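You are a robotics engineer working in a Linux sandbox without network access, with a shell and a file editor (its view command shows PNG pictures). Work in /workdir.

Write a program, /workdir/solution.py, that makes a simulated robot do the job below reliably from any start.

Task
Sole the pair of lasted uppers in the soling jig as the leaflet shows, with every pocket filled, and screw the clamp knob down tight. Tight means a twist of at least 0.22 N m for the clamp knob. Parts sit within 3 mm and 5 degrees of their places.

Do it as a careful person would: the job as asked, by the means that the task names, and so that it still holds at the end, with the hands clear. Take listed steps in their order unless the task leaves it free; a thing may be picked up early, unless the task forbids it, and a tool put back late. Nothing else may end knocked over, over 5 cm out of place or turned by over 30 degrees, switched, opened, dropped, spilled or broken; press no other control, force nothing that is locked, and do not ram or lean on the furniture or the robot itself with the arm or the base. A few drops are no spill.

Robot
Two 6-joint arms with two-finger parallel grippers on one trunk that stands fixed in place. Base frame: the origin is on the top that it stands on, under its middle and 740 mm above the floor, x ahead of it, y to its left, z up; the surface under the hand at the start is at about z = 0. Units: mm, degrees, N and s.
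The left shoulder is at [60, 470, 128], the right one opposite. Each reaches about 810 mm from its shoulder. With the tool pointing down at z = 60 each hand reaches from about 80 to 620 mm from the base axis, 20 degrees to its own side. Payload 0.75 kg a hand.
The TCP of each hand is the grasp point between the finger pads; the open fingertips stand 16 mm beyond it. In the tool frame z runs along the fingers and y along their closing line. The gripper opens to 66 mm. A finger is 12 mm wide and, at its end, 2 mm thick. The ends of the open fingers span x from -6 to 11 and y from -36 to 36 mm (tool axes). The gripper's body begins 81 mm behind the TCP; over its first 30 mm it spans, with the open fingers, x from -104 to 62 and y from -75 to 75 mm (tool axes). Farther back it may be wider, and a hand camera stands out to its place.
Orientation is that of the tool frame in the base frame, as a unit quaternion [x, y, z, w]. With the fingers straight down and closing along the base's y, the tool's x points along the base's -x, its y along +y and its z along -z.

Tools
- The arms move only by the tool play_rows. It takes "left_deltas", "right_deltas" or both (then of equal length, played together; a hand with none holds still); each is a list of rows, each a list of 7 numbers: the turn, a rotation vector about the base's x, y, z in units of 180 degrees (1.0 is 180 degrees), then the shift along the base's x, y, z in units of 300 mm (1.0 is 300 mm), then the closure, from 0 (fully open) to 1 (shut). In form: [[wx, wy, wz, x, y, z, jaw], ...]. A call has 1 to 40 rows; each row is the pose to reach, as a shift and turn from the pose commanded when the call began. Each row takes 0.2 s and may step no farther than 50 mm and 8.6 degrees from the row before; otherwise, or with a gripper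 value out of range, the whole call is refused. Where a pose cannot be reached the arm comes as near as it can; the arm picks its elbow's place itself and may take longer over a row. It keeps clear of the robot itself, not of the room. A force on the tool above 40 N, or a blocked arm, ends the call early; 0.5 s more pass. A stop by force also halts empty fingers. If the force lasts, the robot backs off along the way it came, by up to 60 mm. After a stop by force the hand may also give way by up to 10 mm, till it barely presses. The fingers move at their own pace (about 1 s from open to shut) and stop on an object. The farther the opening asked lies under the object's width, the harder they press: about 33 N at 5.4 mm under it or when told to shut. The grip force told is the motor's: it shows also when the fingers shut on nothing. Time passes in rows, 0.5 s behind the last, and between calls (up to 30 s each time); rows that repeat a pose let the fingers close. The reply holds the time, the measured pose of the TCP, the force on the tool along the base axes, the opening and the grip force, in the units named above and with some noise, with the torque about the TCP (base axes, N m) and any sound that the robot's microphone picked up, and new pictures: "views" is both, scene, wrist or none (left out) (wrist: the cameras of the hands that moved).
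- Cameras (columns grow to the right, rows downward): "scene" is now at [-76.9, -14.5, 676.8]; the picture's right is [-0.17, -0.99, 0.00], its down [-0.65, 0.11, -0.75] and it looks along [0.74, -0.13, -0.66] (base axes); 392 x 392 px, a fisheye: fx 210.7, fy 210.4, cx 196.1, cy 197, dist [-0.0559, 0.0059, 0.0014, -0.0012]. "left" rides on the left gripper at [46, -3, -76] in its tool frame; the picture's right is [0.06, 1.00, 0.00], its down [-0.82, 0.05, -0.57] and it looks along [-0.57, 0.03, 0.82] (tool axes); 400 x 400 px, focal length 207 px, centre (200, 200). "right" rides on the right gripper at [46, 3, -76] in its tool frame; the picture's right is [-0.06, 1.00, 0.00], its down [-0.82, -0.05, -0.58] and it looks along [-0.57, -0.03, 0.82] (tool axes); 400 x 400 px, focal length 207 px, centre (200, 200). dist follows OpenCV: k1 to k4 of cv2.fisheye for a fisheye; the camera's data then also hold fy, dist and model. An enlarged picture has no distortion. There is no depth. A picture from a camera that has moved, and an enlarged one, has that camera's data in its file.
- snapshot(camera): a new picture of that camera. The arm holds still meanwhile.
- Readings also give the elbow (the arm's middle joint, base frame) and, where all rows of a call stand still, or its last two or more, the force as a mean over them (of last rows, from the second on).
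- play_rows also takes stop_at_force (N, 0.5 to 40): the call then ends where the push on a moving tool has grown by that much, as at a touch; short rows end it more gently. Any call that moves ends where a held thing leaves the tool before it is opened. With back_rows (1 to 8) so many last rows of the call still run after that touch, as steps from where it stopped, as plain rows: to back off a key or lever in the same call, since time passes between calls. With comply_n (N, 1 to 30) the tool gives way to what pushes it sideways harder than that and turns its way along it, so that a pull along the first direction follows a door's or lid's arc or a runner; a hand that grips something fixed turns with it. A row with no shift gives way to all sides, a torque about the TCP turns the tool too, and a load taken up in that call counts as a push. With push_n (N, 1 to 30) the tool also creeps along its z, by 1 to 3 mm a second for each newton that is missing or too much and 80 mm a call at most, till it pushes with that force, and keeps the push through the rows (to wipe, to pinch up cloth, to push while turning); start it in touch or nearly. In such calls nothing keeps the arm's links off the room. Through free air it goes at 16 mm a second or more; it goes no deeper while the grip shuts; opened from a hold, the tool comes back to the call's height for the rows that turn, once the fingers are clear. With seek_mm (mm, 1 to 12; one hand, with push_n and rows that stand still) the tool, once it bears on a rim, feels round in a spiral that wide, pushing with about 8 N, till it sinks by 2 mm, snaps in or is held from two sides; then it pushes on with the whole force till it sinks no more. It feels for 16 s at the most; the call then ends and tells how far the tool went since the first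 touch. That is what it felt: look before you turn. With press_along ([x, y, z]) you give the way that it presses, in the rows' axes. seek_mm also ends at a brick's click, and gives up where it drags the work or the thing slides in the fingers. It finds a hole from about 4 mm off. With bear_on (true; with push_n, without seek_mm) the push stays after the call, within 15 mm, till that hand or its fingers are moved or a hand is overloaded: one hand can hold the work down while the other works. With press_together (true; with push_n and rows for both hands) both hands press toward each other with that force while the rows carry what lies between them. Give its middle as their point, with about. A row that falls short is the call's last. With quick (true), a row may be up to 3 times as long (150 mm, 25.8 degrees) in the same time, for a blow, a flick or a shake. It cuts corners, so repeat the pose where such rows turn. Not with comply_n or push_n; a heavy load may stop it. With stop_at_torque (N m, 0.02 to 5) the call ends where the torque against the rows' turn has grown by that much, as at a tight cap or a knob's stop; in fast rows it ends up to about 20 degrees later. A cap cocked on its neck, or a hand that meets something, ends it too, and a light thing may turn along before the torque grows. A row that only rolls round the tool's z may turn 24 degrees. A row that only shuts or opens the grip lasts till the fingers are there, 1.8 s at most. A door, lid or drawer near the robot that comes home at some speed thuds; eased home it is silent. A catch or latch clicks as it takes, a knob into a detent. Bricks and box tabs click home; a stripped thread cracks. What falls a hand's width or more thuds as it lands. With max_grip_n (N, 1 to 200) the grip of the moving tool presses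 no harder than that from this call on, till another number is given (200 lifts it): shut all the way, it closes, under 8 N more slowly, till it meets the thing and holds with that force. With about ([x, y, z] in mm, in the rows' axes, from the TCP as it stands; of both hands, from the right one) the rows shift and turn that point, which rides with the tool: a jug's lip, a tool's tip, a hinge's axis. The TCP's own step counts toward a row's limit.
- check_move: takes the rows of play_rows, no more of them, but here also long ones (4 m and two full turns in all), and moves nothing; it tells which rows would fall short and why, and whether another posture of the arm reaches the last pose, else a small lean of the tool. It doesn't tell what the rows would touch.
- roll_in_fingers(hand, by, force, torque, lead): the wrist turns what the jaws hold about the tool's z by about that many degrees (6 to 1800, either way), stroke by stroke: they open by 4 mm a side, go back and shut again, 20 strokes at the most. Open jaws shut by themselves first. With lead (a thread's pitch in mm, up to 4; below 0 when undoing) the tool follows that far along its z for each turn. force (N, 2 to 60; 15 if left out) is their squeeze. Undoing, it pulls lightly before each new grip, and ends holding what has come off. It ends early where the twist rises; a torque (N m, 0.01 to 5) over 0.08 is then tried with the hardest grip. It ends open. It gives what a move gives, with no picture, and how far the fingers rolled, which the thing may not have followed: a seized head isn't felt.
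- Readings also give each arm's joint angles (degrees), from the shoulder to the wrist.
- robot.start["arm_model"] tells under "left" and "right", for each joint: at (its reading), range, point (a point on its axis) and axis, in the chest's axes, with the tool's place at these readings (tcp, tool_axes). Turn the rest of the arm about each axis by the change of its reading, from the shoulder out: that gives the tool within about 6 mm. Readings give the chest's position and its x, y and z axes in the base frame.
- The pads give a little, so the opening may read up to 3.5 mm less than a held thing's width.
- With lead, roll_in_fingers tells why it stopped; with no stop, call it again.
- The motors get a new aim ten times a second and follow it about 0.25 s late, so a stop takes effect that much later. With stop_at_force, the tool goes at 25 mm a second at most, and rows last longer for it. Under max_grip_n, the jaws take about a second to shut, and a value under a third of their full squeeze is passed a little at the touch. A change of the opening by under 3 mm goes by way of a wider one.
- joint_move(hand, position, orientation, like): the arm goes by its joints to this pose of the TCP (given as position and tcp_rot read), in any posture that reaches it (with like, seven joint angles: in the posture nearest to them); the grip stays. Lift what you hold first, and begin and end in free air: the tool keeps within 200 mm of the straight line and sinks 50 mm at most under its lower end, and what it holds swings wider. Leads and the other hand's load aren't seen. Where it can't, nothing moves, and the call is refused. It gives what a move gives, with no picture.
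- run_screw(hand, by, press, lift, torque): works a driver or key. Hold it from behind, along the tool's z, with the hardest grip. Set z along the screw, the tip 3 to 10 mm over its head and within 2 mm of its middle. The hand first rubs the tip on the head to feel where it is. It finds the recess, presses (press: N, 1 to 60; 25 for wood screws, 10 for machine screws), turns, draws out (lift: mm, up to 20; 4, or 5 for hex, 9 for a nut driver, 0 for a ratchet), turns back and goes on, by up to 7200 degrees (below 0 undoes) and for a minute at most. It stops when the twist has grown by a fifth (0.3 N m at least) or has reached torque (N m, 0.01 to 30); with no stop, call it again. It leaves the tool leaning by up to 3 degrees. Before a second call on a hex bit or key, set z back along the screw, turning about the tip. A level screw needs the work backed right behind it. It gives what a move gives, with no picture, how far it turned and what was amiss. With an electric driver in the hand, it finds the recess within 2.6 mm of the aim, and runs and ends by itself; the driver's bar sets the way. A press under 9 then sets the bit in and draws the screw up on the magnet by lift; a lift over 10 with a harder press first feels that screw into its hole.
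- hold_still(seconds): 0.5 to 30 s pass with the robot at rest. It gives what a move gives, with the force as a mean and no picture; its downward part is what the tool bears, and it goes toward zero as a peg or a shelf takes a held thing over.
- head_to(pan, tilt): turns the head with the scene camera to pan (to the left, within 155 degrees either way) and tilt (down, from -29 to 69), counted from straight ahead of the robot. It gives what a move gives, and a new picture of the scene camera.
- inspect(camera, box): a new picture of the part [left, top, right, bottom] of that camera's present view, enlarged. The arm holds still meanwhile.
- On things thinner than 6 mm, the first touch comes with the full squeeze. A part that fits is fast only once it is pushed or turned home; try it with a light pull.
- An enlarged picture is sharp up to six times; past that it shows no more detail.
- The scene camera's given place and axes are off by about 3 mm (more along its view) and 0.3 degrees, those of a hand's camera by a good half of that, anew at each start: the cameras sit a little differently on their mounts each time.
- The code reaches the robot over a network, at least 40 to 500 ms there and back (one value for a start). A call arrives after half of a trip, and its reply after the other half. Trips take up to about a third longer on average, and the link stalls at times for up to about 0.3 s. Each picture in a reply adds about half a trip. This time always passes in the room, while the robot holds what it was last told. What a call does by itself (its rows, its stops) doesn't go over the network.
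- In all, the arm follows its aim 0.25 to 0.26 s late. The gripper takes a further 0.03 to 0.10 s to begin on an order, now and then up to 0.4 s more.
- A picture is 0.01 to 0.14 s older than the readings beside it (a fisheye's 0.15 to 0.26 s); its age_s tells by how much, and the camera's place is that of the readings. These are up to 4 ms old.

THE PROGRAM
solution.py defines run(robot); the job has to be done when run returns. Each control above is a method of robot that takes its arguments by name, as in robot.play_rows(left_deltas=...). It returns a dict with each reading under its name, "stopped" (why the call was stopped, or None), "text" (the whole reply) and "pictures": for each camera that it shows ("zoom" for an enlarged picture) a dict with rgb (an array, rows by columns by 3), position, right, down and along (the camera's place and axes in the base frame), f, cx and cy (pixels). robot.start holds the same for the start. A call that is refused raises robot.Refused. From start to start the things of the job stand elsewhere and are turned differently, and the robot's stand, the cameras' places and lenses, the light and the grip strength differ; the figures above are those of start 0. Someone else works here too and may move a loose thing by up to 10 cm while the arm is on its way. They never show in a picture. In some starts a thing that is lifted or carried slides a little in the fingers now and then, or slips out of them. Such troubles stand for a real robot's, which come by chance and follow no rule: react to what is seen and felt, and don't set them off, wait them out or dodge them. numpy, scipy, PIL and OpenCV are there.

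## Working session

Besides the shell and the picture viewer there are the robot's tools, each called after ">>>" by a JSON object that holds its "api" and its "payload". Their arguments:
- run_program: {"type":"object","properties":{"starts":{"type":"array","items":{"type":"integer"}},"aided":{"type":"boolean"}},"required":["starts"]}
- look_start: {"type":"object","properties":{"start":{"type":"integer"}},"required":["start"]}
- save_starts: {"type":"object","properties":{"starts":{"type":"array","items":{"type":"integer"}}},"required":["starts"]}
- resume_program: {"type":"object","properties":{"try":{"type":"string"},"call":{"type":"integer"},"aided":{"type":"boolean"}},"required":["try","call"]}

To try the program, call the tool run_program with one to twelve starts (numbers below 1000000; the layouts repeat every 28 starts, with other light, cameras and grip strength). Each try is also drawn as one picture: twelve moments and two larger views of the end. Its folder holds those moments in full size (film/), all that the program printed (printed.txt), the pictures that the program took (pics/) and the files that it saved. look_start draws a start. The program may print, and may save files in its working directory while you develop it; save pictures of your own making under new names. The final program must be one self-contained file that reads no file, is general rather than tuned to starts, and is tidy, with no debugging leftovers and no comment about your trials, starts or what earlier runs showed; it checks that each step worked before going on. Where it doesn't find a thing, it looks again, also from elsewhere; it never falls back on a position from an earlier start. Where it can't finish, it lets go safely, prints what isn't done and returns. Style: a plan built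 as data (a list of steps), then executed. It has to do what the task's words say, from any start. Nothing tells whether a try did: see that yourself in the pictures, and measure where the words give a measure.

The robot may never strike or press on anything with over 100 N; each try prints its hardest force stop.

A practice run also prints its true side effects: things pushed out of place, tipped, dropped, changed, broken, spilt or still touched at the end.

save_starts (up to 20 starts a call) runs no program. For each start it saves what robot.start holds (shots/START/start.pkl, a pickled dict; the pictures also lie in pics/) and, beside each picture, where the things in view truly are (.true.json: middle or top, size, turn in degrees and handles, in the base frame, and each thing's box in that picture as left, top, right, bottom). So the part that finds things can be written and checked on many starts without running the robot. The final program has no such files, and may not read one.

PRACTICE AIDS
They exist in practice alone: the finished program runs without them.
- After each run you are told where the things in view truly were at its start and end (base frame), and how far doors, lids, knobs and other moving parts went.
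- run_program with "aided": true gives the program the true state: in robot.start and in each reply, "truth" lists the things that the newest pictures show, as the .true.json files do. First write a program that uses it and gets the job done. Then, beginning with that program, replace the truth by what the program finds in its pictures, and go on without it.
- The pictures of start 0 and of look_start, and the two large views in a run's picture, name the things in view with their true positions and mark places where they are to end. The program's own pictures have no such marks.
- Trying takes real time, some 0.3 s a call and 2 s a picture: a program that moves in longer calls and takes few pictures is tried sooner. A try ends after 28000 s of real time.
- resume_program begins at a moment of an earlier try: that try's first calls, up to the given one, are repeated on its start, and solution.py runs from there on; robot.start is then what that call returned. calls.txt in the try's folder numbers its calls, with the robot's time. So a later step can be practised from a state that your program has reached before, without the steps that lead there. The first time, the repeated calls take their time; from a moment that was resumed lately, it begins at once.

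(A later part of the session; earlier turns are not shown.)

```bash
cd /workdir; cat dev.py m_ref.py m_up3.py S.py L.py R.py m_far.py; ls runs | tail -40; df -h /workdir
```

```text
import pickle,glob,json,sys,time
for f in sorted(glob.glob('/workdir/src/*.py')):
    exec(compile(open(f).read(),f,'exec'))
np.set_printoptions(precision=2,suppress=True,linewidth=200)
def draw(view,items,scale=2):
    im=cv2.resize(np.clip(view.rgb[...,::-1],0,255).astype(np.uint8),None,fx=scale,fy=scale,interpolation=cv2.INTER_CUBIC)
    for px,col in items:
        for u in px: cv2.circle(im,tuple(np.round(((u+.5)*scale-.5)*16).astype(int)),14,col,-1,cv2.LINE_AA,4)
    return im
def sheet(ims,cols,path='/tmp/m.png'):
    S=max(max(i.shape[:2]) for i in ims); o=[]
    for i in ims:
        c=np.zeros((S,S,3),np.uint8); c[:i.shape[0],:i.shape[1]]=i; o.append(c)
    while len(o)%cols: o.append(np.zeros((S,S,3),np.uint8))
    cv2.imwrite(path,np.vstack([np.hstack(o[i:i+cols]) for i in range(0,len(o),cols)]))
def reading(l,h): return pose(l[h+'_position'],Rotation.from_quat(l[h+'_tcp_rot']).as_matrix())
def drawfit(fit,view,scale=2):
    it=[]
    for e,(f,w) in zip(fit.edges,fit.picks):
        if e.view is view and len(e): it+=[(e.pixels[w>0.4],(0,255,0)),(e.pixels[w<=0.4],(0,0,255))]
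    return draw(view,it,scale)
def bundle(build,th,th0,ths,obs,reaches=(4,3,2,2),verbose=True,spacing=3.0):
    """build(th)->dict name->Shape. obs: dicts with x, info, layout(x,shapes)."""
    th=np.array(th,float); n=len(th); Pth=np.diag(1/np.square(ths))
    for reach in reaches:
        S=build(th); names={id(s):k for k,s in S.items()}
        dS=[build(th+0.01*e) for e in np.eye(n)]
        D={k:np.stack([(d[k].points-S[k].points)/0.01 for d in dS],2) for k in S}
        data=[]
        for o in obs:
            lo=lambda x:o['layout'](x,S); lay=lo(o['x']); E=edges_in(lay,spacing); tr=[l for l in lay if l[3]]
            Jx=np.einsum('nk,nkj->nj',np.vstack([e.normals for e in E]),linearise(lo,o['x'],E)); Jt=[]
            for e,(v,s,T,_) in zip(E,tr):
                if not len(e): continue
                e.scan(reach+1)
                G=np.stack([(e.offsets(T,e.points+0.01*a)-e.offsets(T))/0.01 for a in np.eye(3)],1)
                if id(s) in names:
                    d=D[names[id(s)]]; dP=d[e.first]*(1-e.share[...,None])+d[e.second]*e.share[...,None]; Jt.append(np.einsum('nk,nkj->nj',G,dP))
                else: Jt.append(np.zeros((len(e),n)))
            E=[e for e in E if len(e)]
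            if not E: continue
            data.append(dict(o=o,E=E,Jx=Jx,Jt=np.vstack(Jt),dx=np.zeros(len(o['x'])),cuts=np.cumsum([len(e) for e in E])[:-1],tw=np.concatenate([e.weights for e in E])))
        dt=np.zeros(n)
        for spread in np.geomspace(reach*0.6,max(0.7,reach*0.2),5):
            H=Pth.copy(); g=-Pth@(th-th0); 
            for d in data:
                off=d['Jx']@d['dx']+d['Jt']@dt
                pk=[e.choose(a,spread) for e,a in zip(d['E'],np.split(off,d['cuts']))]
                f,w=(np.concatenate(c) for c in zip(*pk)); d['res']=f-off; d['w']=w; w=w*d['tw']; o=d['o']
                o['edges'],o['picks']=d['E'],pk
                A=(d['Jx'].T*w)@d['Jx']+o['info']; B=(d['Jx'].T*w)@d['Jt']; a=(d['Jx'].T*w)@f-o['info']@o['x']
                d['Ai']=np.linalg.inv(A); d['B']=B; d['a']=a
                H+=(d['Jt'].T*w)@d['Jt']-B.T@d['Ai']@B; g+=(d['Jt'].T*w)@f-B.T@d['Ai']@a
            dt=np.linalg.solve(H,g)
            for d in data: d['dx']=d['Ai']@(d['a']-d['B']@dt)
        th=th+dt
        for d in data: d['o']['x']=d['o']['x']+d['dx']; d['o']['score']=d['w'].mean()
        r=np.concatenate([d['res'] for d in data]); w=np.concatenate([d['w'] for d in data])
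        if verbose: print('reach',reach,'rms',np.sqrt((w*r*r).sum()/w.sum()).round(3),'score',w.mean().round(3),'step',np.abs(dt).max().round(2),flush=True)
    return th,np.sqrt(np.diag(np.linalg.inv(H)))
class O:
    def __init__(s,o): s.edges,s.picks=o['edges'],o['picks']
def partviews(name=None):
    out=[]
    for d in pickle.load(open('/workdir/partviews.pkl','rb')):
        if name and name not in d['t']['name']: continue
        v=View.__new__(View); v.__dict__=dict(d['view']); v.rgb=v.rgb.astype(np.float32); d['v']=v
        d['P']=flat(*d['t']['centre'][:2],0,d['t']['yaw']); out.append(d)
    return out
def rectify(v,C,z,L=180,W=80,k=6):
    X,Y=np.meshgrid((np.arange(L*k)+.5)/k-L/2,W/2-(np.arange(W*k)+.5)/k)
    px=v.pixels(carry(C,np.c_[X.ravel(),Y.ravel(),np.full(X.size,z)])).reshape(*X.shape,2).astype(np.float32)
    im=np.clip(cv2.remap(v.rgb,px,None,cv2.INTER_CUBIC)[...,::-1],0,255).astype(np.uint8).copy()
    for x in range(-(L//20)*10,L//2+1,10):
        for y in range(-(W//20)*10,W//2+1,10): cv2.circle(im,(int((x+L/2)*k),int((W/2-y)*k)),3 if x==0 or y==0 else 1,(0,255,255),-1)
    return im
def mkview(d):
    v=View.__new__(View); v.__dict__=dict(d); v.rgb=v.rgb.astype(np.float32); return v
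def looks(run):
    L=pickle.load(open(glob.glob(f'/workdir/runs/{run}*/log.pkl')[0],'rb')); out={}
    for l in L:
        if l['n']>0: l['v']=mkview(l['view']); out[l['n']]=l
    return out
KIND={k.name:k for k in [JIG,LEAFLET]+[s.kind for s in PLAN if s.kind]}
def crop(l,name,T=None,half=40,out=450,dots=True):
    k=KIND[l['things'][name][0]]; T=l['things'][name][1] if T is None else T; v=l['v']; C=inv(l['cam'])@T
    c=v.pixels(carry(C,[k.middle+[0,0,k.height*.7]]))[0]; h=half*v.f/C[2,3]; s=out/(2*h)
    M=np.array([[s,0,out/2-s*c[0]],[0,s,out/2-s*c[1]]]); im=cv2.warpAffine(np.clip(v.rgb[...,::-1],0,255).astype(np.uint8),M,(out,out),flags=cv2.INTER_CUBIC)
    if dots:
        for sh in k.shapes:
            for u in Edges(v,sh,C,[],max(1.5,9/s)).pixels: cv2.circle(im,tuple(np.round((M[:,:2]@u+M[:,2])*16).astype(int)),14,(0,255,255),-1,cv2.LINE_AA,4)
    cv2.putText(im,f"{l['n']} {l['step']}",(3,14),0,.5,(0,255,0)); return im
exec(open('dev.py').read())
def collect(runs,want,pred):
    """looks in which a thing whose kind name contains want lies still"""
    out=[]
    for r in runs:
        for n,l in looks(r).items():
            for name,(k,T) in l['things'].items():
                if want in k and pred(l,name,T):
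                    C=inv(l['cam'])@T; u=l['v'].pixels(carry(C,[KIND[k].middle]))[0]
                    if 0<C[2,3]<300 and np.all(np.abs(u-l['v'].size/2)<170): out.append((l,name,k,T))
    return out
def mkobs(l,name,k,T,key,Tn,spread):
    v=l['v']; J=l['things']['jig'][1]; side=l['side']; M=inv(l['cam'])@l['tool']
    others=[(KIND[kk],TT) for nn,(kk,TT) in l['things'].items() if nn not in (name,'jig','leaflet') and norm(TT[:2,3]-T[:2,3])<140]
    def layout(x,S):
        B=inv(l['cam']@twist(x[:6])); out=[(v,s,B@Tn@twist(x[6:12]),True) for s in S[key]] if isinstance(S.get(key),list) else [(v,S[n],B@Tn@twist(x[6:12]),True) for n in S if n.startswith(key)]
        out+=[(v,s,B@J,True) for s in JIG.shapes]+[(v,s,B@TT,False) for kk,TT in others for s in kk.shapes]
        return out+[(v,FINGERS[s],M@shift(y=s*l['gap']/2),False) for s in(-1,1)]
    return dict(x=np.zeros(12),info=prior([.7,.7,.7,.15,.15,.15],spread),layout=layout,l=l)
def show(obs,idx):
    sheet([cv2.resize(drawfit(O(obs[i]),obs[i]['l']['v'],1.5),(450,450),interpolation=cv2.INTER_AREA) for i in idx],4)
def level(T,z): return flat(T[0,3],T[1,3],z,yaw_of(T))
exec(open('m_ref.py').read())
P=dict(neck=([38.6,18.4,2.87,-44.5,0,82.3,1.6],[1,1,.3,1,.5,1,.5]),ring=([49.8,25.1,2.3,-45.7,0,3,-2.1,0],[1,1,.2,1,.5,.5,.7,1]),rise=([55.5,2.2,5.3,0],1.5),
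 rear=([[-16.9,17.5,46.3],[-14,13.5,52],[-9.7,8.6,55.3],[-8.0,0,57.4],[-10.0,-9.0,55.0],[-14,-13.5,52],[-17.7,-17.5,45.3]],[1.5,.5,1.5]*7),
 front=([[-2.7,-18.2,41.0],[1,-14,45.5],[3.5,-9.7,48.4],[5.1,0,50.3],[3.6,9.2,48.5],[1,14,45.5],[-2.6,18.6,41.7]],[1.5,.5,1.5]*7),
 toe=([[49.8,-24.9,13.0],[60.8,-20.8,14.9],[68.5,-15.4,15.1],[70.8,-8.5,14.9],[69.2,-0.4,14.8],[63.3,6.2,14.7],[52.8,13.6,14.3]],1.5))
th0=np.concatenate([np.ravel(v[0]) for v in P.values()]).astype(float); ths=np.concatenate([np.broadcast_to(np.ravel(v[1]),np.size(v[0])) for v in P.values()]).astype(float)
def unpack(th):
    out={};i=0
    for k,v in P.items(): n=np.size(v[0]); out[k]=th[i:i+n].reshape(np.shape(v[0])); i+=n
    return out
def upper(p,side):
    nl,nw,ne,nx,ny,H,c=p['neck']; cl,cw,ce,cx,cy,r,inn,innz=p['ring']; sg=SIDES[side]
    base, neck = sided(side, grown(LEFT_SOLE, -4)), oval(nl,nw,ne,nx)+[0,ny*sg]
    peg = np.vstack([prism(neck, 50, H - c), at_height(grown(neck, -c), H)])
    ring, angle = oval(cl,cw,ce,cx,16)+[0,cy*sg], np.arange(16) * np.pi / 8
    rise = p['rise'][0] + p['rise'][1] * np.cos(angle) + p['rise'][2] * np.cos(2 * angle)+p['rise'][3] * np.cos(3 * angle)
    collar = np.vstack([np.c_[grown(ring, r * c), rise + r * s] for c, s in circle(1.0, 12)[[-2, -1, 0, 1, 2, 3]]])
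    strap = sided(side,p['rear']),sided(side,p['front']); toe=sided(side,p['toe'])
    bulk = np.vstack([prism(base, 1, 10), toe, collar, *strap, [[-73, 0, 30], [-62, 14, 30], [-62, -14, 30]]])
    top = Shape(1).piece(peg, look_of(*TEAL), group='neck').piece(np.c_[grown(ring, inn), rise+innz], tint_of(*TEAL), group='neck', weight=0.3).solid(peg)
    body = Shape(1).piece(collar, tint_of(*PINK), weight=0.5).line(toe, DARK, closed=False).solid(bulk - [0, 0, 4])
    for edge in strap: body.line(edge, BRIGHT, closed=False)
    return {side+'a':top,side+'b':body}
def build(th):
    p=unpack(th); return {**upper(p,'left'),**upper(p,'right')}
if __name__=='__main__':
    obs=[]; seen=set(); J11s={l['things']['jig'][1][1,3] for l in looks('018_start11').values()}
    for l,name,k,T in collect(['018_start0','018_start5','018_start17','018_start11'],'upper',lambda l,n,T:l['step'] in('tour right upper','left upper','right upper')):
        key=(l['view']['rgb'][::50,::50].tobytes(),name); side='left' if 'left' in k else 'right'
        if key in seen: continue
        seen.add(key); J=l['things']['jig'][1]; seat=J@shift(2.4,62*SIDES[side],PLATE_TOP+OUTSOLE_FLOOR+MIDSOLE_BED); m=untwist(inv(seat)@T)
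        if l['step'].startswith('tour') and abs(m[2])<1 and not(side=='left' and J[1,3] in J11s):
            o=mkobs(l,name,k,T,side,seat,[.4,.4,.15,.1,.1,.3]); o['kind']='seat'
        elif T[2,3]<1: o=mkobs(l,name,k,T,side,level(T,0),[2,2,.1,.1,.1,2]); o['kind']='table'
        elif l['gap']<20 and name in l['focus']: o=mkobs(l,name,k,T,side,T,[2,1,1,1,1,1]); o['kind']='held'
        else: continue
        obs.append(o)
    print({k:sum(o['kind']==k for o in obs) for k in('seat','table','held')})
    obs=[o for i,o in enumerate(obs) if o['kind']!='held' or i%2]
    th,sd=bundle(build,th0,th0,ths,obs,(4,3,2,2))
    for k,v in unpack(th).items(): print(k,np.round(v,2).tolist())
    pickle.dump(th,open('model_upper2.pkl','wb'))
    for k in('seat','table','held'): X=np.array([o['x'][6:] for o in obs if o['kind']==k]); print(k,X.mean(0),X.std(0),np.mean([o['score'] for o in obs if o['kind']==k]))
    show(obs,list(np.linspace(0,len(obs)-1,12).astype(int)))
import sys,glob,re
# S.py run: one line per step
for f in sorted(glob.glob(f'/workdir/runs/{sys.argv[1]}*/out.txt')):
    print(f.split('/')[-2]); cur=''
    for l in open(f):
        l=l.rstrip()
        if l.startswith('=='):
            if cur and (len(sys.argv)<3 or re.search(sys.argv[2],cur)): print(cur)
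            cur=re.sub(r' call (\d+) t .*',r' c\1',l[3:]).replace('left','L').replace('right','R')
        elif 'choice' in l: cur+=' '+re.sub(r'.*\] (.)\w+ cost (\S+) w (\d+) lean (\d+)',r'\1 \2 w\3 l\4',l)
        elif l.startswith('   miss'): cur+=' |'+re.sub(r'\s+',' ',l[8:l.index('proud')+10])
        elif l.startswith('   rests'): cur+=' R'+re.sub(r'\s+',' ',l[9:])
        elif l.startswith('  L'): m=re.match(r'  L(\d+)',l); last=m.group(1)
        elif not l.startswith(('  gap','   tw','   stroke','  STOP','   stop')): cur+=f' !!L{last} '+l[-60:]
    print(cur)
import sys,glob,subprocess
# L.py run n n n ... [cols]: sheet of look pictures
import cv2,numpy as np
d=glob.glob(f'/workdir/runs/{sys.argv[1]}*')[0]; ns=[]
for a in sys.argv[2:]:
    ns+=list(range(int(a.split('-')[0]),int(a.split('-')[-1])+1))
ims=[cv2.imread(f'{d}/L{n:03d}.jpg') for n in ns]; ims=[i for i in ims if i is not None]; cols=3 if len(ims)<=6 else 4
S=600 if cols==3 else 450; ims=[cv2.resize(i,(S,S),interpolation=cv2.INTER_AREA) for i in ims]
cols=min(cols,len(ims))
while len(ims)%cols: ims.append(np.zeros_like(ims[0]))
cv2.imwrite('/tmp/m.png',np.vstack([np.hstack(ims[i:i+cols]) for i in range(0,len(ims),cols)]))
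# R.py run n n ...: raw pictures, optional crop "c=x0,y0,x1,y1"
import sys,glob,pickle,cv2,numpy as np
ims=[];crop=None
for a in sys.argv[1:]:
    if a.startswith('c='): crop=list(map(int,a[2:].split(','))); continue
    if '_' in a: L={l['n']:l for l in pickle.load(open(glob.glob(f'/workdir/runs/{a}')[0]+'/log.pkl','rb'))}; continue
    for n in range(int(a.split('-')[0]),int(a.split('-')[-1])+1):
        im=L[n]['view']['rgb'][...,::-1]
        if crop: im=im[crop[1]:crop[3],crop[0]:crop[2]]
        im=cv2.resize(im,(560,560),interpolation=cv2.INTER_CUBIC); cv2.putText(im,str(n),(3,16),0,.6,(0,255,255)); ims.append(im)
cols=min(3,len(ims))
while len(ims)%cols: ims.append(np.zeros_like(ims[0]))
cv2.imwrite('/tmp/m.png',np.vstack([np.hstack(ims[i:i+cols]) for i in range(0,len(ims),cols)]))
exec(open('dev.py').read())
def mkview(d):
    v=View.__new__(View); v.__dict__.update(d); v.rgb=v.rgb.astype(np.float32); return v
def tiles_of(s):
    for f in sorted(glob.glob(f'runs/*_start{s}/log.pkl'))[::-1]:
        if int(f[5:8])<12: continue
        d=pickle.load(open(f,'rb'))
        if isinstance(d,dict):
            if f[5:8]=='012': return [View(p) for p in d['pics']]
        else:
            t=[l for l in d if l['n']==-1]
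            if t: return [mkview(t) for t in t[0]['tiles']]
def setup(s):
    class R: start=pickle.load(open(f'shots/{s}/start.pkl','rb'))
    job=Job(R); V=tiles_of(s)
    if V is None: return None,None
    job.scene.tiles=lambda:V; job.survey(); return job,V
if __name__=='__main__':
  for s in map(int,sys.argv[1:]):
    job,V=setup(s)
    if not job: continue
    sc=job.scene
    st={t.name:t.pose() for t in sc.things()}; pickle.dump(st,open(f'/workdir/lay/{s}.pkl','wb'))
    print(s,'missing',[p.name for p in sc.parts if not p.known],'jig',sc.jig.pose()[:2,3].round(),round(yaw_of(sc.jig.pose())),'leaf',sc.leaflet.pose()[:2,3].round(),[(p.name[-12:],*p.pose()[:2,3].astype(int).tolist(),round(yaw_of(p.pose()))) for p in sc.parts if p.known and min(norm(p.pose()[:2,3]-a.shoulder[:2]) for a in job.arms)>540],flush=True)
012_start3
012_start5
013_start0
014_start0
014_start17
014_start5
015_start0
016_start0
016_start17
016_start5
017_start0
017_start11
017_start17
017_start5
018_start0
018_start11
018_start17
018_start5
019_start0
020_start0
020_start5
021_start1
021_start10
021_start12
021_start2
021_start3
021_start4
021_start6
021_start7
021_start8
021_start9
022_start2
023_start10
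023_start12
023_start15
023_start16
023_start18
023_start2
023_start8
023_start9
Filesystem      Size  Used Avail Use% Mounted on
/dev/vda        252G  6.7G   75G   9% /
```

```bash
cd /workdir; python S.py 021 'outsole|midsole' | cut -c1-330
```

```text
021_start1
L outsole c30 l 3.2 w56 l0 |[ 0.2 -0.4 1. -0.1 -1. -0.2] proud 2.4  R[-0.1 0.2 0.1 1.3 -1.3 -0. ]
R outsole c49 r 2.8 w56 l6 |[0.5 0.5 0.6 0.9 0.1 0.1] proud 1.0  R[0.9 0.5 0.5 0.3 0.4 0.1]
L midsole c67 l 3.1 w56 l0 |[ 1.2 -0. 1. -0.7 -1.3 -0.1] proud 3.0  |[ 0.1 -1.7 -1. -0.5 -0.2 -0.1] proud -0.5 R[-0.3 -0.6 -0.5 0.1 -0.3 -0.2]
R midsole c90 r 2.8 w56 l0 |[ 0.1 0.6 -0.7 0.4 -0.3 -0. ] proud -0.2 R[-0. 0.2 -0.6 0.2 -0.6 -0.1]
R arch shank c163 !!L44 right arch shank: no arch shank is in sight !!L44 pper, left cap, right cap, press bar, clamp knob, tightening !!L44 END calls 163 t 308.0 real 444
021_start10
L outsole c30 l 2.7 w56 l6 !!L12 ng left the tool; the commanded pose is now the measured one
L outsole c49 l 2.7 w56 l6 |[ 0.4 -0.7 1.9 -0.6 -2.3 -0. ] proud 5.3  |[ 0.2 -0.7 1.8 -0.2 -2.2 -0.2] proud 4.9  |[ 2. -1.1 2.5 -1. -2.6 0.1] proud 6.4  |[-1.3 0.2 1.7 -0.5 -0.6 0.6] proud 2.7  R[-0.5 0.7 0.1 0.2 -1.1 0.1]
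R outsole c77 r 2.7 w56 l6 !!L26  after the stop); the commanded pose is now the measured one
R outsole c93 r 2.7 w56 l6 !!L28  after the stop); the commanded pose is now the measured one
R outsole c110 r 2.7 w56 l6 !!L30  after the stop); the commanded pose is now the measured one
R outsole c125 r 2.7 w56 l6 !!L32  after the stop); the commanded pose is now the measured one
R outsole c140 r 2.7 w56 l6 !!L34  after the stop); the commanded pose is now the measured one
R outsole c157 r 2.7 w56 l6 !!L36  after the stop); the commanded pose is now the measured one !!L36 pper, left cap, right cap, press bar, clamp knob, tightening !!L36 END calls 167 t 325.7 real 460
021_start12
L outsole c30 l 3.2 w56 l0 |[ 0.8 0. 0.7 0.3 -0.8 -0.1] proud 1.9  R[-0.1 -0.1 -0.1 1.6 -1.2 -0.3]
R outsole c47 r 2.9 w56 l0 |[ 0.3 0.4 0.9 -0.1 -1. -0.1] proud 2.4  R[-0.1 0.2 -0.1 -1.8 -1.4 -0.3]
L midsole c64 l 3.2 w56 l0 |[ 1.2 -0.2 -0.8 -0.4 -0.2 0.4] proud -0.3 R[ 0.5 -0.2 -0.3 -0.5 -0.2 0.3]
R midsole c84 r 2.8 w56 l0 |[ 0.8 1.1 -1.1 0.5 -0.3 0.3] proud -0.4 R[ 0.3 0.6 -0.9 0.5 -0.3 0.3]
tightening c399 !!L189   wrench right 0.0 !!L216    tight 136.7 !!L216 END calls 484 t 1195.7 real 1546
021_start2
L outsole c30 l 3.0 w56 l0 |[ 0.7 0.1 0.8 0.2 -0.9 0. ] proud 2.0  R[-0.1 0.1 -0.1 1.5 -1.3 0.2]
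R outsole c48 r 2.9 w56 l0 |[ 0.4 0.5 1. 0. -1.1 0.1] proud 2.6  R[-0.1 -0.4 -0.2 -1.4 -1.3 -0.2]
L midsole c65 l 3.2 w56 l0 |[ 0.1 -0.7 -0.8 -0.3 -0.4 -0.2] proud -0.2 R[-0.3 0.1 -0.5 -0.9 -0.3 0. ]
R midsole c83 r 3.2 w56 l6 |[ 0.2 1.1 -1. 0.5 -0.3 0.4] proud -0.4 R[-0.1 0.7 -0.6 0.7 -0.2 0.3]
tightening c431 !!L222   wrench right 0.0 !!L258    tight 137.1 !!L258 END calls 606 t 1498.6 real 2090
021_start3
L outsole c30 l 3.2 w56 l6 |[ 1. -0.2 0.7 -0.1 -0.1 0.1] proud 0.8  R[ 0.2 0. 0.1 -0.6 -0.1 0.3]
R outsole c47 r 2.8 w56 l0 |[ 0.5 0.7 1.3 0.3 -0.8 0. ] proud 2.4  R[-0. 0.1 -0.3 -1.8 -1.7 -0.3]
L midsole c64 l 3.3 w56 l6 |[ 0.1 -0.6 -0.6 -0.5 0.5 0.1] proud 0.1  R[ 0.1 -0.4 -0.6 0.3 0.5 0.1]
R midsole c81 r 2.9 w56 l0 |[ 0. 1. -0.7 0.3 -0.4 0.3] proud -0.0 R[-0.2 0.5 -0.8 0.3 -0.5 0.2]
press bar c396 !!L176 press bar: the press bar cannot be reached !!L176 Not done: press bar, clamp knob, tightening !!L176 END calls 396 t 901.9 real 1183
021_start4
L outsole c30 l 2.6 w56 l6 |[ 0.7 -0.9 0.9 -0.7 -2.1 -0.1] proud 4.1  |[ 0.1 -0.5 0.5 -0.2 -1.6 0.3] proud 2.8  R[-0.3 -0.3 -0.7 1. -2.3 0.4]
R outsole c51 r 2.8 w56 l0 |[ 0.3 0.6 0.9 0.1 -1.2 -0. ] proud 2.6  R[-0. 0.2 -0.2 -1.8 -1.8 -0.3]
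L midsole c68 l 4.6 w56 l6 |[ 0.9 -0.8 -0.7 -0.4 -0.3 -0. ] proud -0.1 R[ 0.5 -0.6 -0.7 -0.4 -0.4 0. ]
R midsole c85 r 2.8 w56 l6 |[ 0.3 0.8 -0.9 0.7 -0.3 0.3] proud -0.3 R[-0. 0.3 -0.7 0.3 -0.2 0.3]
press bar c427 !!L188 press bar: the press bar cannot be reached !!L188 Not done: press bar, clamp knob, tightening !!L188 END calls 427 t 1020.0 real 1346
021_start6
L outsole c30 l 3.2 w56 l0 |[ 0.5 -0.8 2. -0.4 -2.5 0.1] proud 5.5  |[-0.1 -0.4 1. -0. -1.3 -0.1] proud 2.9  R[-0.4 0.6 0.2 1.1 -1.4 -0.4]
R outsole c55 r 2.9 w56 l0 |[ 0.5 0.4 1.1 -0.1 -1.1 0.2] proud 2.6  R[-0.1 -0.1 -0.2 -1.9 -1.7 -0.2]
L midsole c76 l 3.3 w56 l0 |[-0.3 -1.3 -0.5 -0.5 -0.4 0.1] proud 0.2  R[-0.3 -0.8 -0.1 -0.3 -0.5 0. ]
R midsole c95 r 2.8 w56 l0 |[ 0.7 1.8 -0.5 0.4 -0.4 -0.3] proud 0.2  R[ 0.4 1.1 -0.5 -0.3 -0.6 -0.3]
press bar c428 !!L210 press bar: the press bar cannot be reached !!L210 Not done: press bar, clamp knob, tightening !!L210 END calls 428 t 937.5 real 1292
021_start7
L outsole c30 l 2.7 w56 l6 |[ 1.6 -0.4 0.7 -0.2 0.1 0. ] proud 0.9  R[ 0.9 -0.4 0.9 -0.1 0. 0.1]
R outsole c51 r 2.9 w56 l0 |[ 0.5 0.9 0.9 -0.2 -1. -0.2] proud 2.3  R[ 0. 0.4 -0.4 -1.9 -1.6 -0.4]
L midsole c69 l 2.6 w56 l6 |[-0.5 -0.2 0.9 -0.4 -1.5 0.3] proud 3.1  |[ 0.2 0.2 1.2 -0.4 -1.7 -0.2] proud 3.5  |[ 3.6 -1. 2. -0.8 -2.2 0.1] proud 5.2  |[-0.6 -0.2 -0.6 -0.4 -0.3 0.3] proud -0.0 R[-0.2 -0. -0.2 -0. -0.2 0.3]
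R midsole c98 r 2.8 w56 l6 |[ 0.9 1.3 -1.1 0.4 -0.5 -0.5] proud -0.3 R[ 0.4 0.8 -0.8 0.5 -0.4 -0.5]
tightening c490 !!L257   wrench left 0.0 !!L284    tight 137.6 !!L284 END calls 574 t 1375.3 real 1818
021_start8
L outsole c30 l 3.2 w56 l0 |[ 0.7 -0.8 0.5 0.2 -1.1 0.1] proud 1.9  R[-0.2 -0. -0.5 1.4 -2. 0.1]
R outsole c47 r 2.9 w56 l0 |[ 0.4 1.7 2.9 0.3 -0.8 -0.3] proud 4.1  |[ 0.4 -0.2 1. 0.1 -1.2 0.1] proud 2.7  R[ 0. -0.2 -0.2 -1.7 -1.6 -0. ]
L midsole c68 l 3.7 w56 l0 |[ 0.4 -0.4 -0.5 -0.6 -0.3 -0.2] proud 0.1  R[ 0. -0.4 -0.2 -0.3 -0.3 -0.2]
R midsole c85 r 2.8 w56 l6 |[ 0.9 0.8 -0.4 0.3 0.5 -0. ] proud 0.3  R[ 0.1 0.3 0.1 -0.2 0.1 -0.2]
tightening c464 !!L279   wrench right 0.0 !!L306    tight 136.6 !!L306 END calls 550 t 1381.4 real 1873
021_start9
L outsole c30 l 3.2 w56 l0 |[ 0.3 -0.6 0.9 0.2 -1.2 0.1] proud 2.5  R[-0.3 -0.1 0.2 1.5 -1.6 0.2]
R outsole c47 r 2.9 w56 l0 |[-0.1 0.4 1.3 -0. -1.2 -0.2] proud 2.9  R[-0.1 0. -0.2 -1.7 -1.4 -0.4]
L midsole c64 l 3.1 w56 l0 |[ 0.5 -0.8 -0.5 -0.3 -0.5 -0.2] proud 0.2  R[-0.1 -0.2 -0.1 -0.5 -0.4 -0.3]
R midsole c81 r 2.8 w56 l6 |[ 0.8 0.2 -0.7 0.2 0.6 -0.2] proud 0.2  R[-0.3 -0. -0.2 0.2 0.3 -0.2]
tightening c433 !!L248   wrench right 0.0 !!L275    tight 136.3 !!L275 END calls 518 t 1500.3 real 1958
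```

```bash
cd /workdir; cat x_tap.py; python S.py 023 'outsole' | cut -c1-500 | head -40
```

```text
import json
REC = []
def hover(self, goal, within=0.3, tries=4):
    joints = self.solve(goal)
    self.heading = np.where(joints - self.solve(shift(z=5) @ goal) < 0, -1.0, 1.0)
    back = 2.7 * self.FRICTION * self.heading
    hist = []
    for _ in range(tries):
        aim = joints - self._lag(joints)
        lifted = np.where([0, 1, 1, 0, 0, 0], aim - back, self.aim)
        self.send([lifted, aim - back, aim - back, aim - 0.3 * back, aim - 0.1 * back, aim])
        self.bias += self.joints - joints
        miss = self.pose()[:3, 3] - goal[:3, 3]
        hist.append([*miss, *(self.joints - joints)])
        if norm(miss[:2]) < within and abs(miss[2]) < 1: break
    return hist
def press(self, start, goal, extra=0.0, dither=0.0):
    path = self.line(goal, 1.0, start)
    down = np.eye(6)[1] * self.heading * np.degrees(extra / norm(goal[:2, 3] - self.shoulder[:2]))
    aims = [q - self._lag(q) for q in path]
    aims += [aims[-1] + down * (k + 1) / 4 for k in range(4) if extra]
    if dither:
        aims += aims[-1:] * 4
        for k in range(len(aims) - 1):
            wave = np.array([0, 0, 0, np.cos(k * np.pi / 2), np.sin(k * np.pi / 2), np.cos(k * np.pi / 2.5)])
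            aims[k] = aims[k] - self.FRICTION * self.heading * [0, 0, 0, 1, 1, 1] + (self.FRICTION + dither) * wave
    self.send(aims)
    return self.pose()[:3, 3] - goal[:3, 3]
Arm.hover, Arm.press = hover, press
RNG = np.random.default_rng()
def insert(self, part, choice, step):
    arm, base, entry, standoff = choice.arm, self.placed[step.base], step.entry, self.standoff(step)
    seat = step.seat @ turn('z', choice.place_turn)
    def goal(height): return shift(z=height) @ base.pose() @ seat @ inv(part.local())
    def observe():
        part.loosen(free(0.5, 0.7)); return self.observe(arm, [part, base])
    def state():
        return dict(miss=untwist(inv(base.pose() @ step.seat) @ part.pose() @ turn('z', -choice.place_turn)).tolist(), tip=float(carry(inv(base.pose() @ seat) @ arm.pose(), np.vstack([FINGERTIP + [0, s * arm.gap / 2, 0] for s in (-1, 1)]))[:, 2].min()), local=untwist(inv(choice.grasp.tool) @ inv(part.local())).tolist(), F=arm.force.tolist(), n=STATE['n'])
    self.travel(arm, goal(entry + 30))
    if base is not self.scene.jig: base.loosen(lying(0.3, 0.3))
    observe(); arm.go(goal(entry + 5), 8)
    ring = [(0, 0), (0, 0)] + [tuple(p) for p in circle(1.2, 6)] + [tuple(p) for p in circle(2.2, 8)]
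    N = 10
    for k in range(N + len(ring)):
        offset = np.sqrt(RNG.random()) * 2.2 * circle(1.0, 360)[RNG.integers(360)] if k < N else np.array(ring[k - N], float)
        if k == 0: offset *= 0
        dither = 0.3 * (k % 2)
        if k: arm.hover(goal(entry + 3), tries=1)
        fit = observe(); r = dict(step=step.name, arm=arm.side, k=k, offset=offset.tolist(), dither=dither, entry=entry, standoff=standoff, score=fit.score[part], axis=(inv(base.pose() @ step.seat) @ arm.pose())[:3, 0].tolist())
        aside = shift(*(base.pose()[:2, :2] @ offset)); top = aside @ goal(entry + 2.5)
        r['hover'] = arm.hover(top); r['s0'] = state()
        if k == 0:
            arm.read(self.robot.hold_still(seconds=2)); r['creep'] = (arm.pose()[:3, 3] - top[:3, 3]).tolist()
        mid = aside @ goal(entry - 3.5)
        r['p1'] = arm.press(top, mid, 0, dither).tolist(); r['s1'] = state()
        r['p2'] = arm.press(mid, aside @ goal(standoff - 1), 4, dither).tolist(); r['s2'] = state()
        observe(); r['s3'] = s = state(); REC.append(r)
        miss = inv(base.pose() @ seat) @ part.pose()
        proud = carry(miss, at_height(part.kind.blocks[0][0], 0))[:, 2].max(); r['proud'] = float(proud)
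        json.dump(REC, open('rec.json', 'w'))
        if k >= N and (s['tip'] - entry < 2.6 and norm(s['miss'][:2]) < 1.6 if standoff else proud < 3.2): break
    arm.follow([arm.joints], learn=False)
    arm.set_gap(part.width + 5)
    part.put(seat, [0.6, 0.6, 2.5, 2, 2, 1.5], base)
    self.rise(arm, 30)
    arm.closure = 0.0
    self.step_back(arm)
    self.observe(arm, [part], least=0.0)
    print('   rests', self.belief[part.name].round(1))
    part.put(part.before @ twist(self.belief[part.name] * [1, 1, 0, 0, 0, 1]), [0.4, 0.4, 0.2, 0.1, 0.1, 0.3], base)
Job.insert = insert
def _run(robot):
    job = Job(robot); job.prepare()
    for step in PLAN[:18]:
        if 'outer' in step.name or 'heel pad' in step.name: continue
        if not job.carry_out(step) and ('sole' in step.name or 'upper' in step.name): break
    job.clear_hands()
023_start10
L outsole c30 l 2.7 w56 l6 !!L12 ng left the tool; the commanded pose is now the measured one
L outsole c50 !!L12 left outsole: the left outsole cannot be reached
L outsole c57 !!L12 left outsole: the left outsole cannot be reached
L outsole c64 !!L12 left outsole: the left outsole cannot be reached
L outsole c71 !!L12 left outsole: the left outsole cannot be reached
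L outsole c78 !!L12 left outsole: the left outsole cannot be reached !!L12 END calls 78 t 188.3 real 324
023_start12
L outsole c30 l 3.2 w56 l0 !!L25  after the stop); the commanded pose is now the measured one
L outsole c106 l 3.1 w56 l0 !!L40  after the stop); the commanded pose is now the measured one
L outsole c184 l 3.1 w56 l0 !!L58 CRASH Traceback (most recent call last): !!L58   File "solution.py", line 1727, in run !!L58     else: _run(robot) !!L58           ~~~~^^^^^^^ !!L58   File "solution.py", line 1810, in _run !!L58 ep) and ('sole' in step.name or 'upper' in step.name): break !!L58            ~~~~~~~~~~~~~^^^^^^ !!L58   File "solution.py", line 1617, in carry_out !!L58     getattr(self, step.action)(step) !!L58     ~~~~~~~~~~~~~~~~~~~~~~~~~~^^^^^^ !!L58   File "solution.py", line 1
023_start15
L outsole c30 l 3.1 w56 l0 !!L37  after the stop); the commanded pose is now the measured one
L outsole c165 l 3.0 w56 l6 !!L61 mething outside); the commanded pose is now the measured one !!L61  after the stop); the commanded pose is now the measured one !!L61  after the stop); the commanded pose is now the measured one !!L61  after the stop); the commanded pose is now the measured one !!L61  after the stop); the commanded pose is now the measured one !!L61 CRASH Traceback (most recent call last): !!L61   File "solution.py", line 1727, in run !!L61     else: _run(robot) !!L61           
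023_start16
L outsole c30 l 2.7 w56 l6 R[-0.4 0. -0.1 0.9 -1.7 0.2]
R outsole c143 r 2.9 w56 l0 R[-0.2 -0.4 0.7 0.6 -0.1 0.2]
R midsole c804 r 2.9 w56 l6 !!L202  after the stop); the commanded pose is now the measured one !!L202  after the stop); the commanded pose is now the measured one !!L202 END calls 921 t 1617.8 real 2420
023_start18
L outsole c30 l 3.2 w56 l0 R[ 0.1 -0.1 -0.4 1.4 -1.4 -0. ]
R outsole c141 r 2.9 w56 l0 R[-0. -0.1 0. -1.7 -1.1 -0.3]
R midsole c754 r 2.8 w56 l6 !!L166  after the stop); the commanded pose is now the measured one !!L166 END calls 768 t 1690.0 real 2382
023_start2
L outsole c30 l 3.0 w56 l0 R[-0.2 0.2 -0.1 1.2 -1.4 0.2]
R outsole c138 r 2.9 w56 l0 R[-0.2 -0.2 0. -1.6 -1.4 -0.3]
R cap c1805 r 4.0 w28 l6 R[ 0. 0.5 0.5 -0.8 -0.2 0.1] !!L641 END calls 1921 t 3750.0 real 5275
023_start8
L outsole c30 l 3.2 w56 l0 R[-0.2 -0. -0.6 1.1 -1.8 0.1]
R outsole c149 r 2.9 w56 l0 R[-0.1 -0.8 -0.3 -1.3 -1.1 -0.1]
R midsole c878 r 2.9 w56 l6 !!L207 ight midsole: the fingers did not close on the right midsole !!L207 END calls 891 t 1581.4 real 2363
023_start9
L outsole c30 l 3.2 w56 l0 R[-0. 0.2 -0.1 1.3 -1.3 0.1]
R outsole c142 r 3.1 w56 l6 R[ 0.4 0.2 0.6 1.2 -0. -0.1]
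R cap c1564 r 3.5 w28 l0 R[-0.2 -0.1 0. -0.2 -0.5 -0.1] !!L643 END calls 1681 t 3785.3 real 4996
```

```bash
cd /workdir; head -30 runs/021_start9/out.txt; python R.py 021_start9 11-16
```

```text
  L1 jig:0.86/359 sur 1.0 arm [ 2.2 -6.8 -2.7] own [ 0.  0. -0. -0.  0. -0.]
  L2 jig:0.87/359 sur 1.7 arm [ 2.6 -1.6 -0.1] own [ 0.   0.   0.   0.  -0.  -0.1]
  L3 jig:0.86/351 sur 2.0 arm [-0.4 -1.3 -0.1] own [ 0. -0. -0. -0. -0. -0.]
  L4 jig:0.79/340 sur 1.2 arm [-0.7 -0.1  0. ] own [-0.  0.  0.  0. -0.  0.]
  L5 jig:0.86/359 sur 0.6 arm [-0.  -0.3  0.2] own [-0. -0.  0. -0.  0.  0.]
  L6 jig:0.92/368 sur 0.9 arm [ 2.4 -0.3  0.3] own [-0. -0. -0.  0. -0. -0.]
  L7 jig:0.90/322 sur 1.3 arm [ 0.4 -1.1 -0.5] own [-0. -0.  0. -0.  0.  0.]
  L8 jig:0.87/357 sur 1.3 arm [-0.4 -0.2 -0.6] own [ 0.  0. -0.  0.  0. -0.]
  L9 jig:0.90/357 sur 1.1 arm [-0.5 -0.  -0.3] own [ 0. -0. -0.  0. -0.  0.]
  L10 jig:0.89/339 sur 0.9 arm [ 0.3 -0.  -0.1] own [ 0.  0. -0.  0. -0.  0.]
== left outsole call 30 t 88
  choice left outsole 0 [438. 172.] left cost 3.2 w 56 lean 0 
  L11 t outsole 0:0.71/333 sur 2.5 arm [-1.2 -0.2  0.1] own [ 1.   0.9  0.1  0.  -0.   0. ]
  L12 t outsole 0:0.71/333 sur 2.5 arm [-1.2 -0.2  0.1] own [ 1.   0.9  0.1  0.  -0.   0. ]
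  L13 t outsole 0:0.71/333 sur 2.5 arm [-1.2 -0.2  0.1] own [ 1.   0.9  0.1  0.  -0.   0. ]
  L14 t outsole 0:0.72/426 sur 1.3 arm [-0.  -0.3 -0.1] own [ 0.4 -0.3  0.   0.  -0.  -0. ]
  gap 0.0 -> 56.2 26.4N z 19.4 F [0.64 0.01 5.66]
  L15 t outsole 0:0.77/458 jig:0.72/77 sur 1.9 arm [-0.1  0.5 -0. ] own [ 1.   0.  -1.  -1.4 -0.7  0.1]
  L16 t outsole 0:0.77/458 jig:0.70/91 sur 1.2 arm [-0.1  0.2 -0.1] own [ 0.3 -0.  -0.1 -0.5 -0.2  0. ]
  L17 t outsole 0:0.76/462 jig:0.68/132 sur 3.0 arm [-0.1 -0.1  0.4] own [-0.  -0.   0.1 -0.6 -1.1  0. ]
   miss [ 0.3 -0.6  0.9  0.2 -1.2  0.1] proud 2.5 [-4.1  2.2  9.4]
  gap 61.1 -> 61.3 0.2N z 32.8 F [-8.41  9.78 -1.64]
  L18 t outsole 0:0.76/401 sur 1.7 arm [ 0.   0.2 -0. ] own [-0.3 -0.1  0.2  1.5 -1.6  0.2]
   rests [-0.3 -0.1  0.2  1.5 -1.6  0.2]
== right outsole call 47 t 124
  choice right outsole 1 [ 447. -200.] right cost 2.9 w 56 lean 0 
  L19 t outsole 1:0.82/340 sur 1.9 arm [-0.1  0.3  0.6] own [-0.1  2.  -0.  -0.  -0.   0.1]
  L20 t outsole 1:0.84/425 sur 1.5 arm [ 0.1 -0.5 -0.1] own [ 0.2  0.2  0.  -0.  -0.   0.1]
  gap 0.0 -> 56.3 25.8N z 18.6 F [-1.3  -1.6   4.58]
  L21 t outsole 1:0.86/457 jig:0.98/70 sur 1.8 arm [ 0.1 -0.4 -0.2] own [ 0.2  0.1 -1.   1.7 -0.6  0.1]
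```

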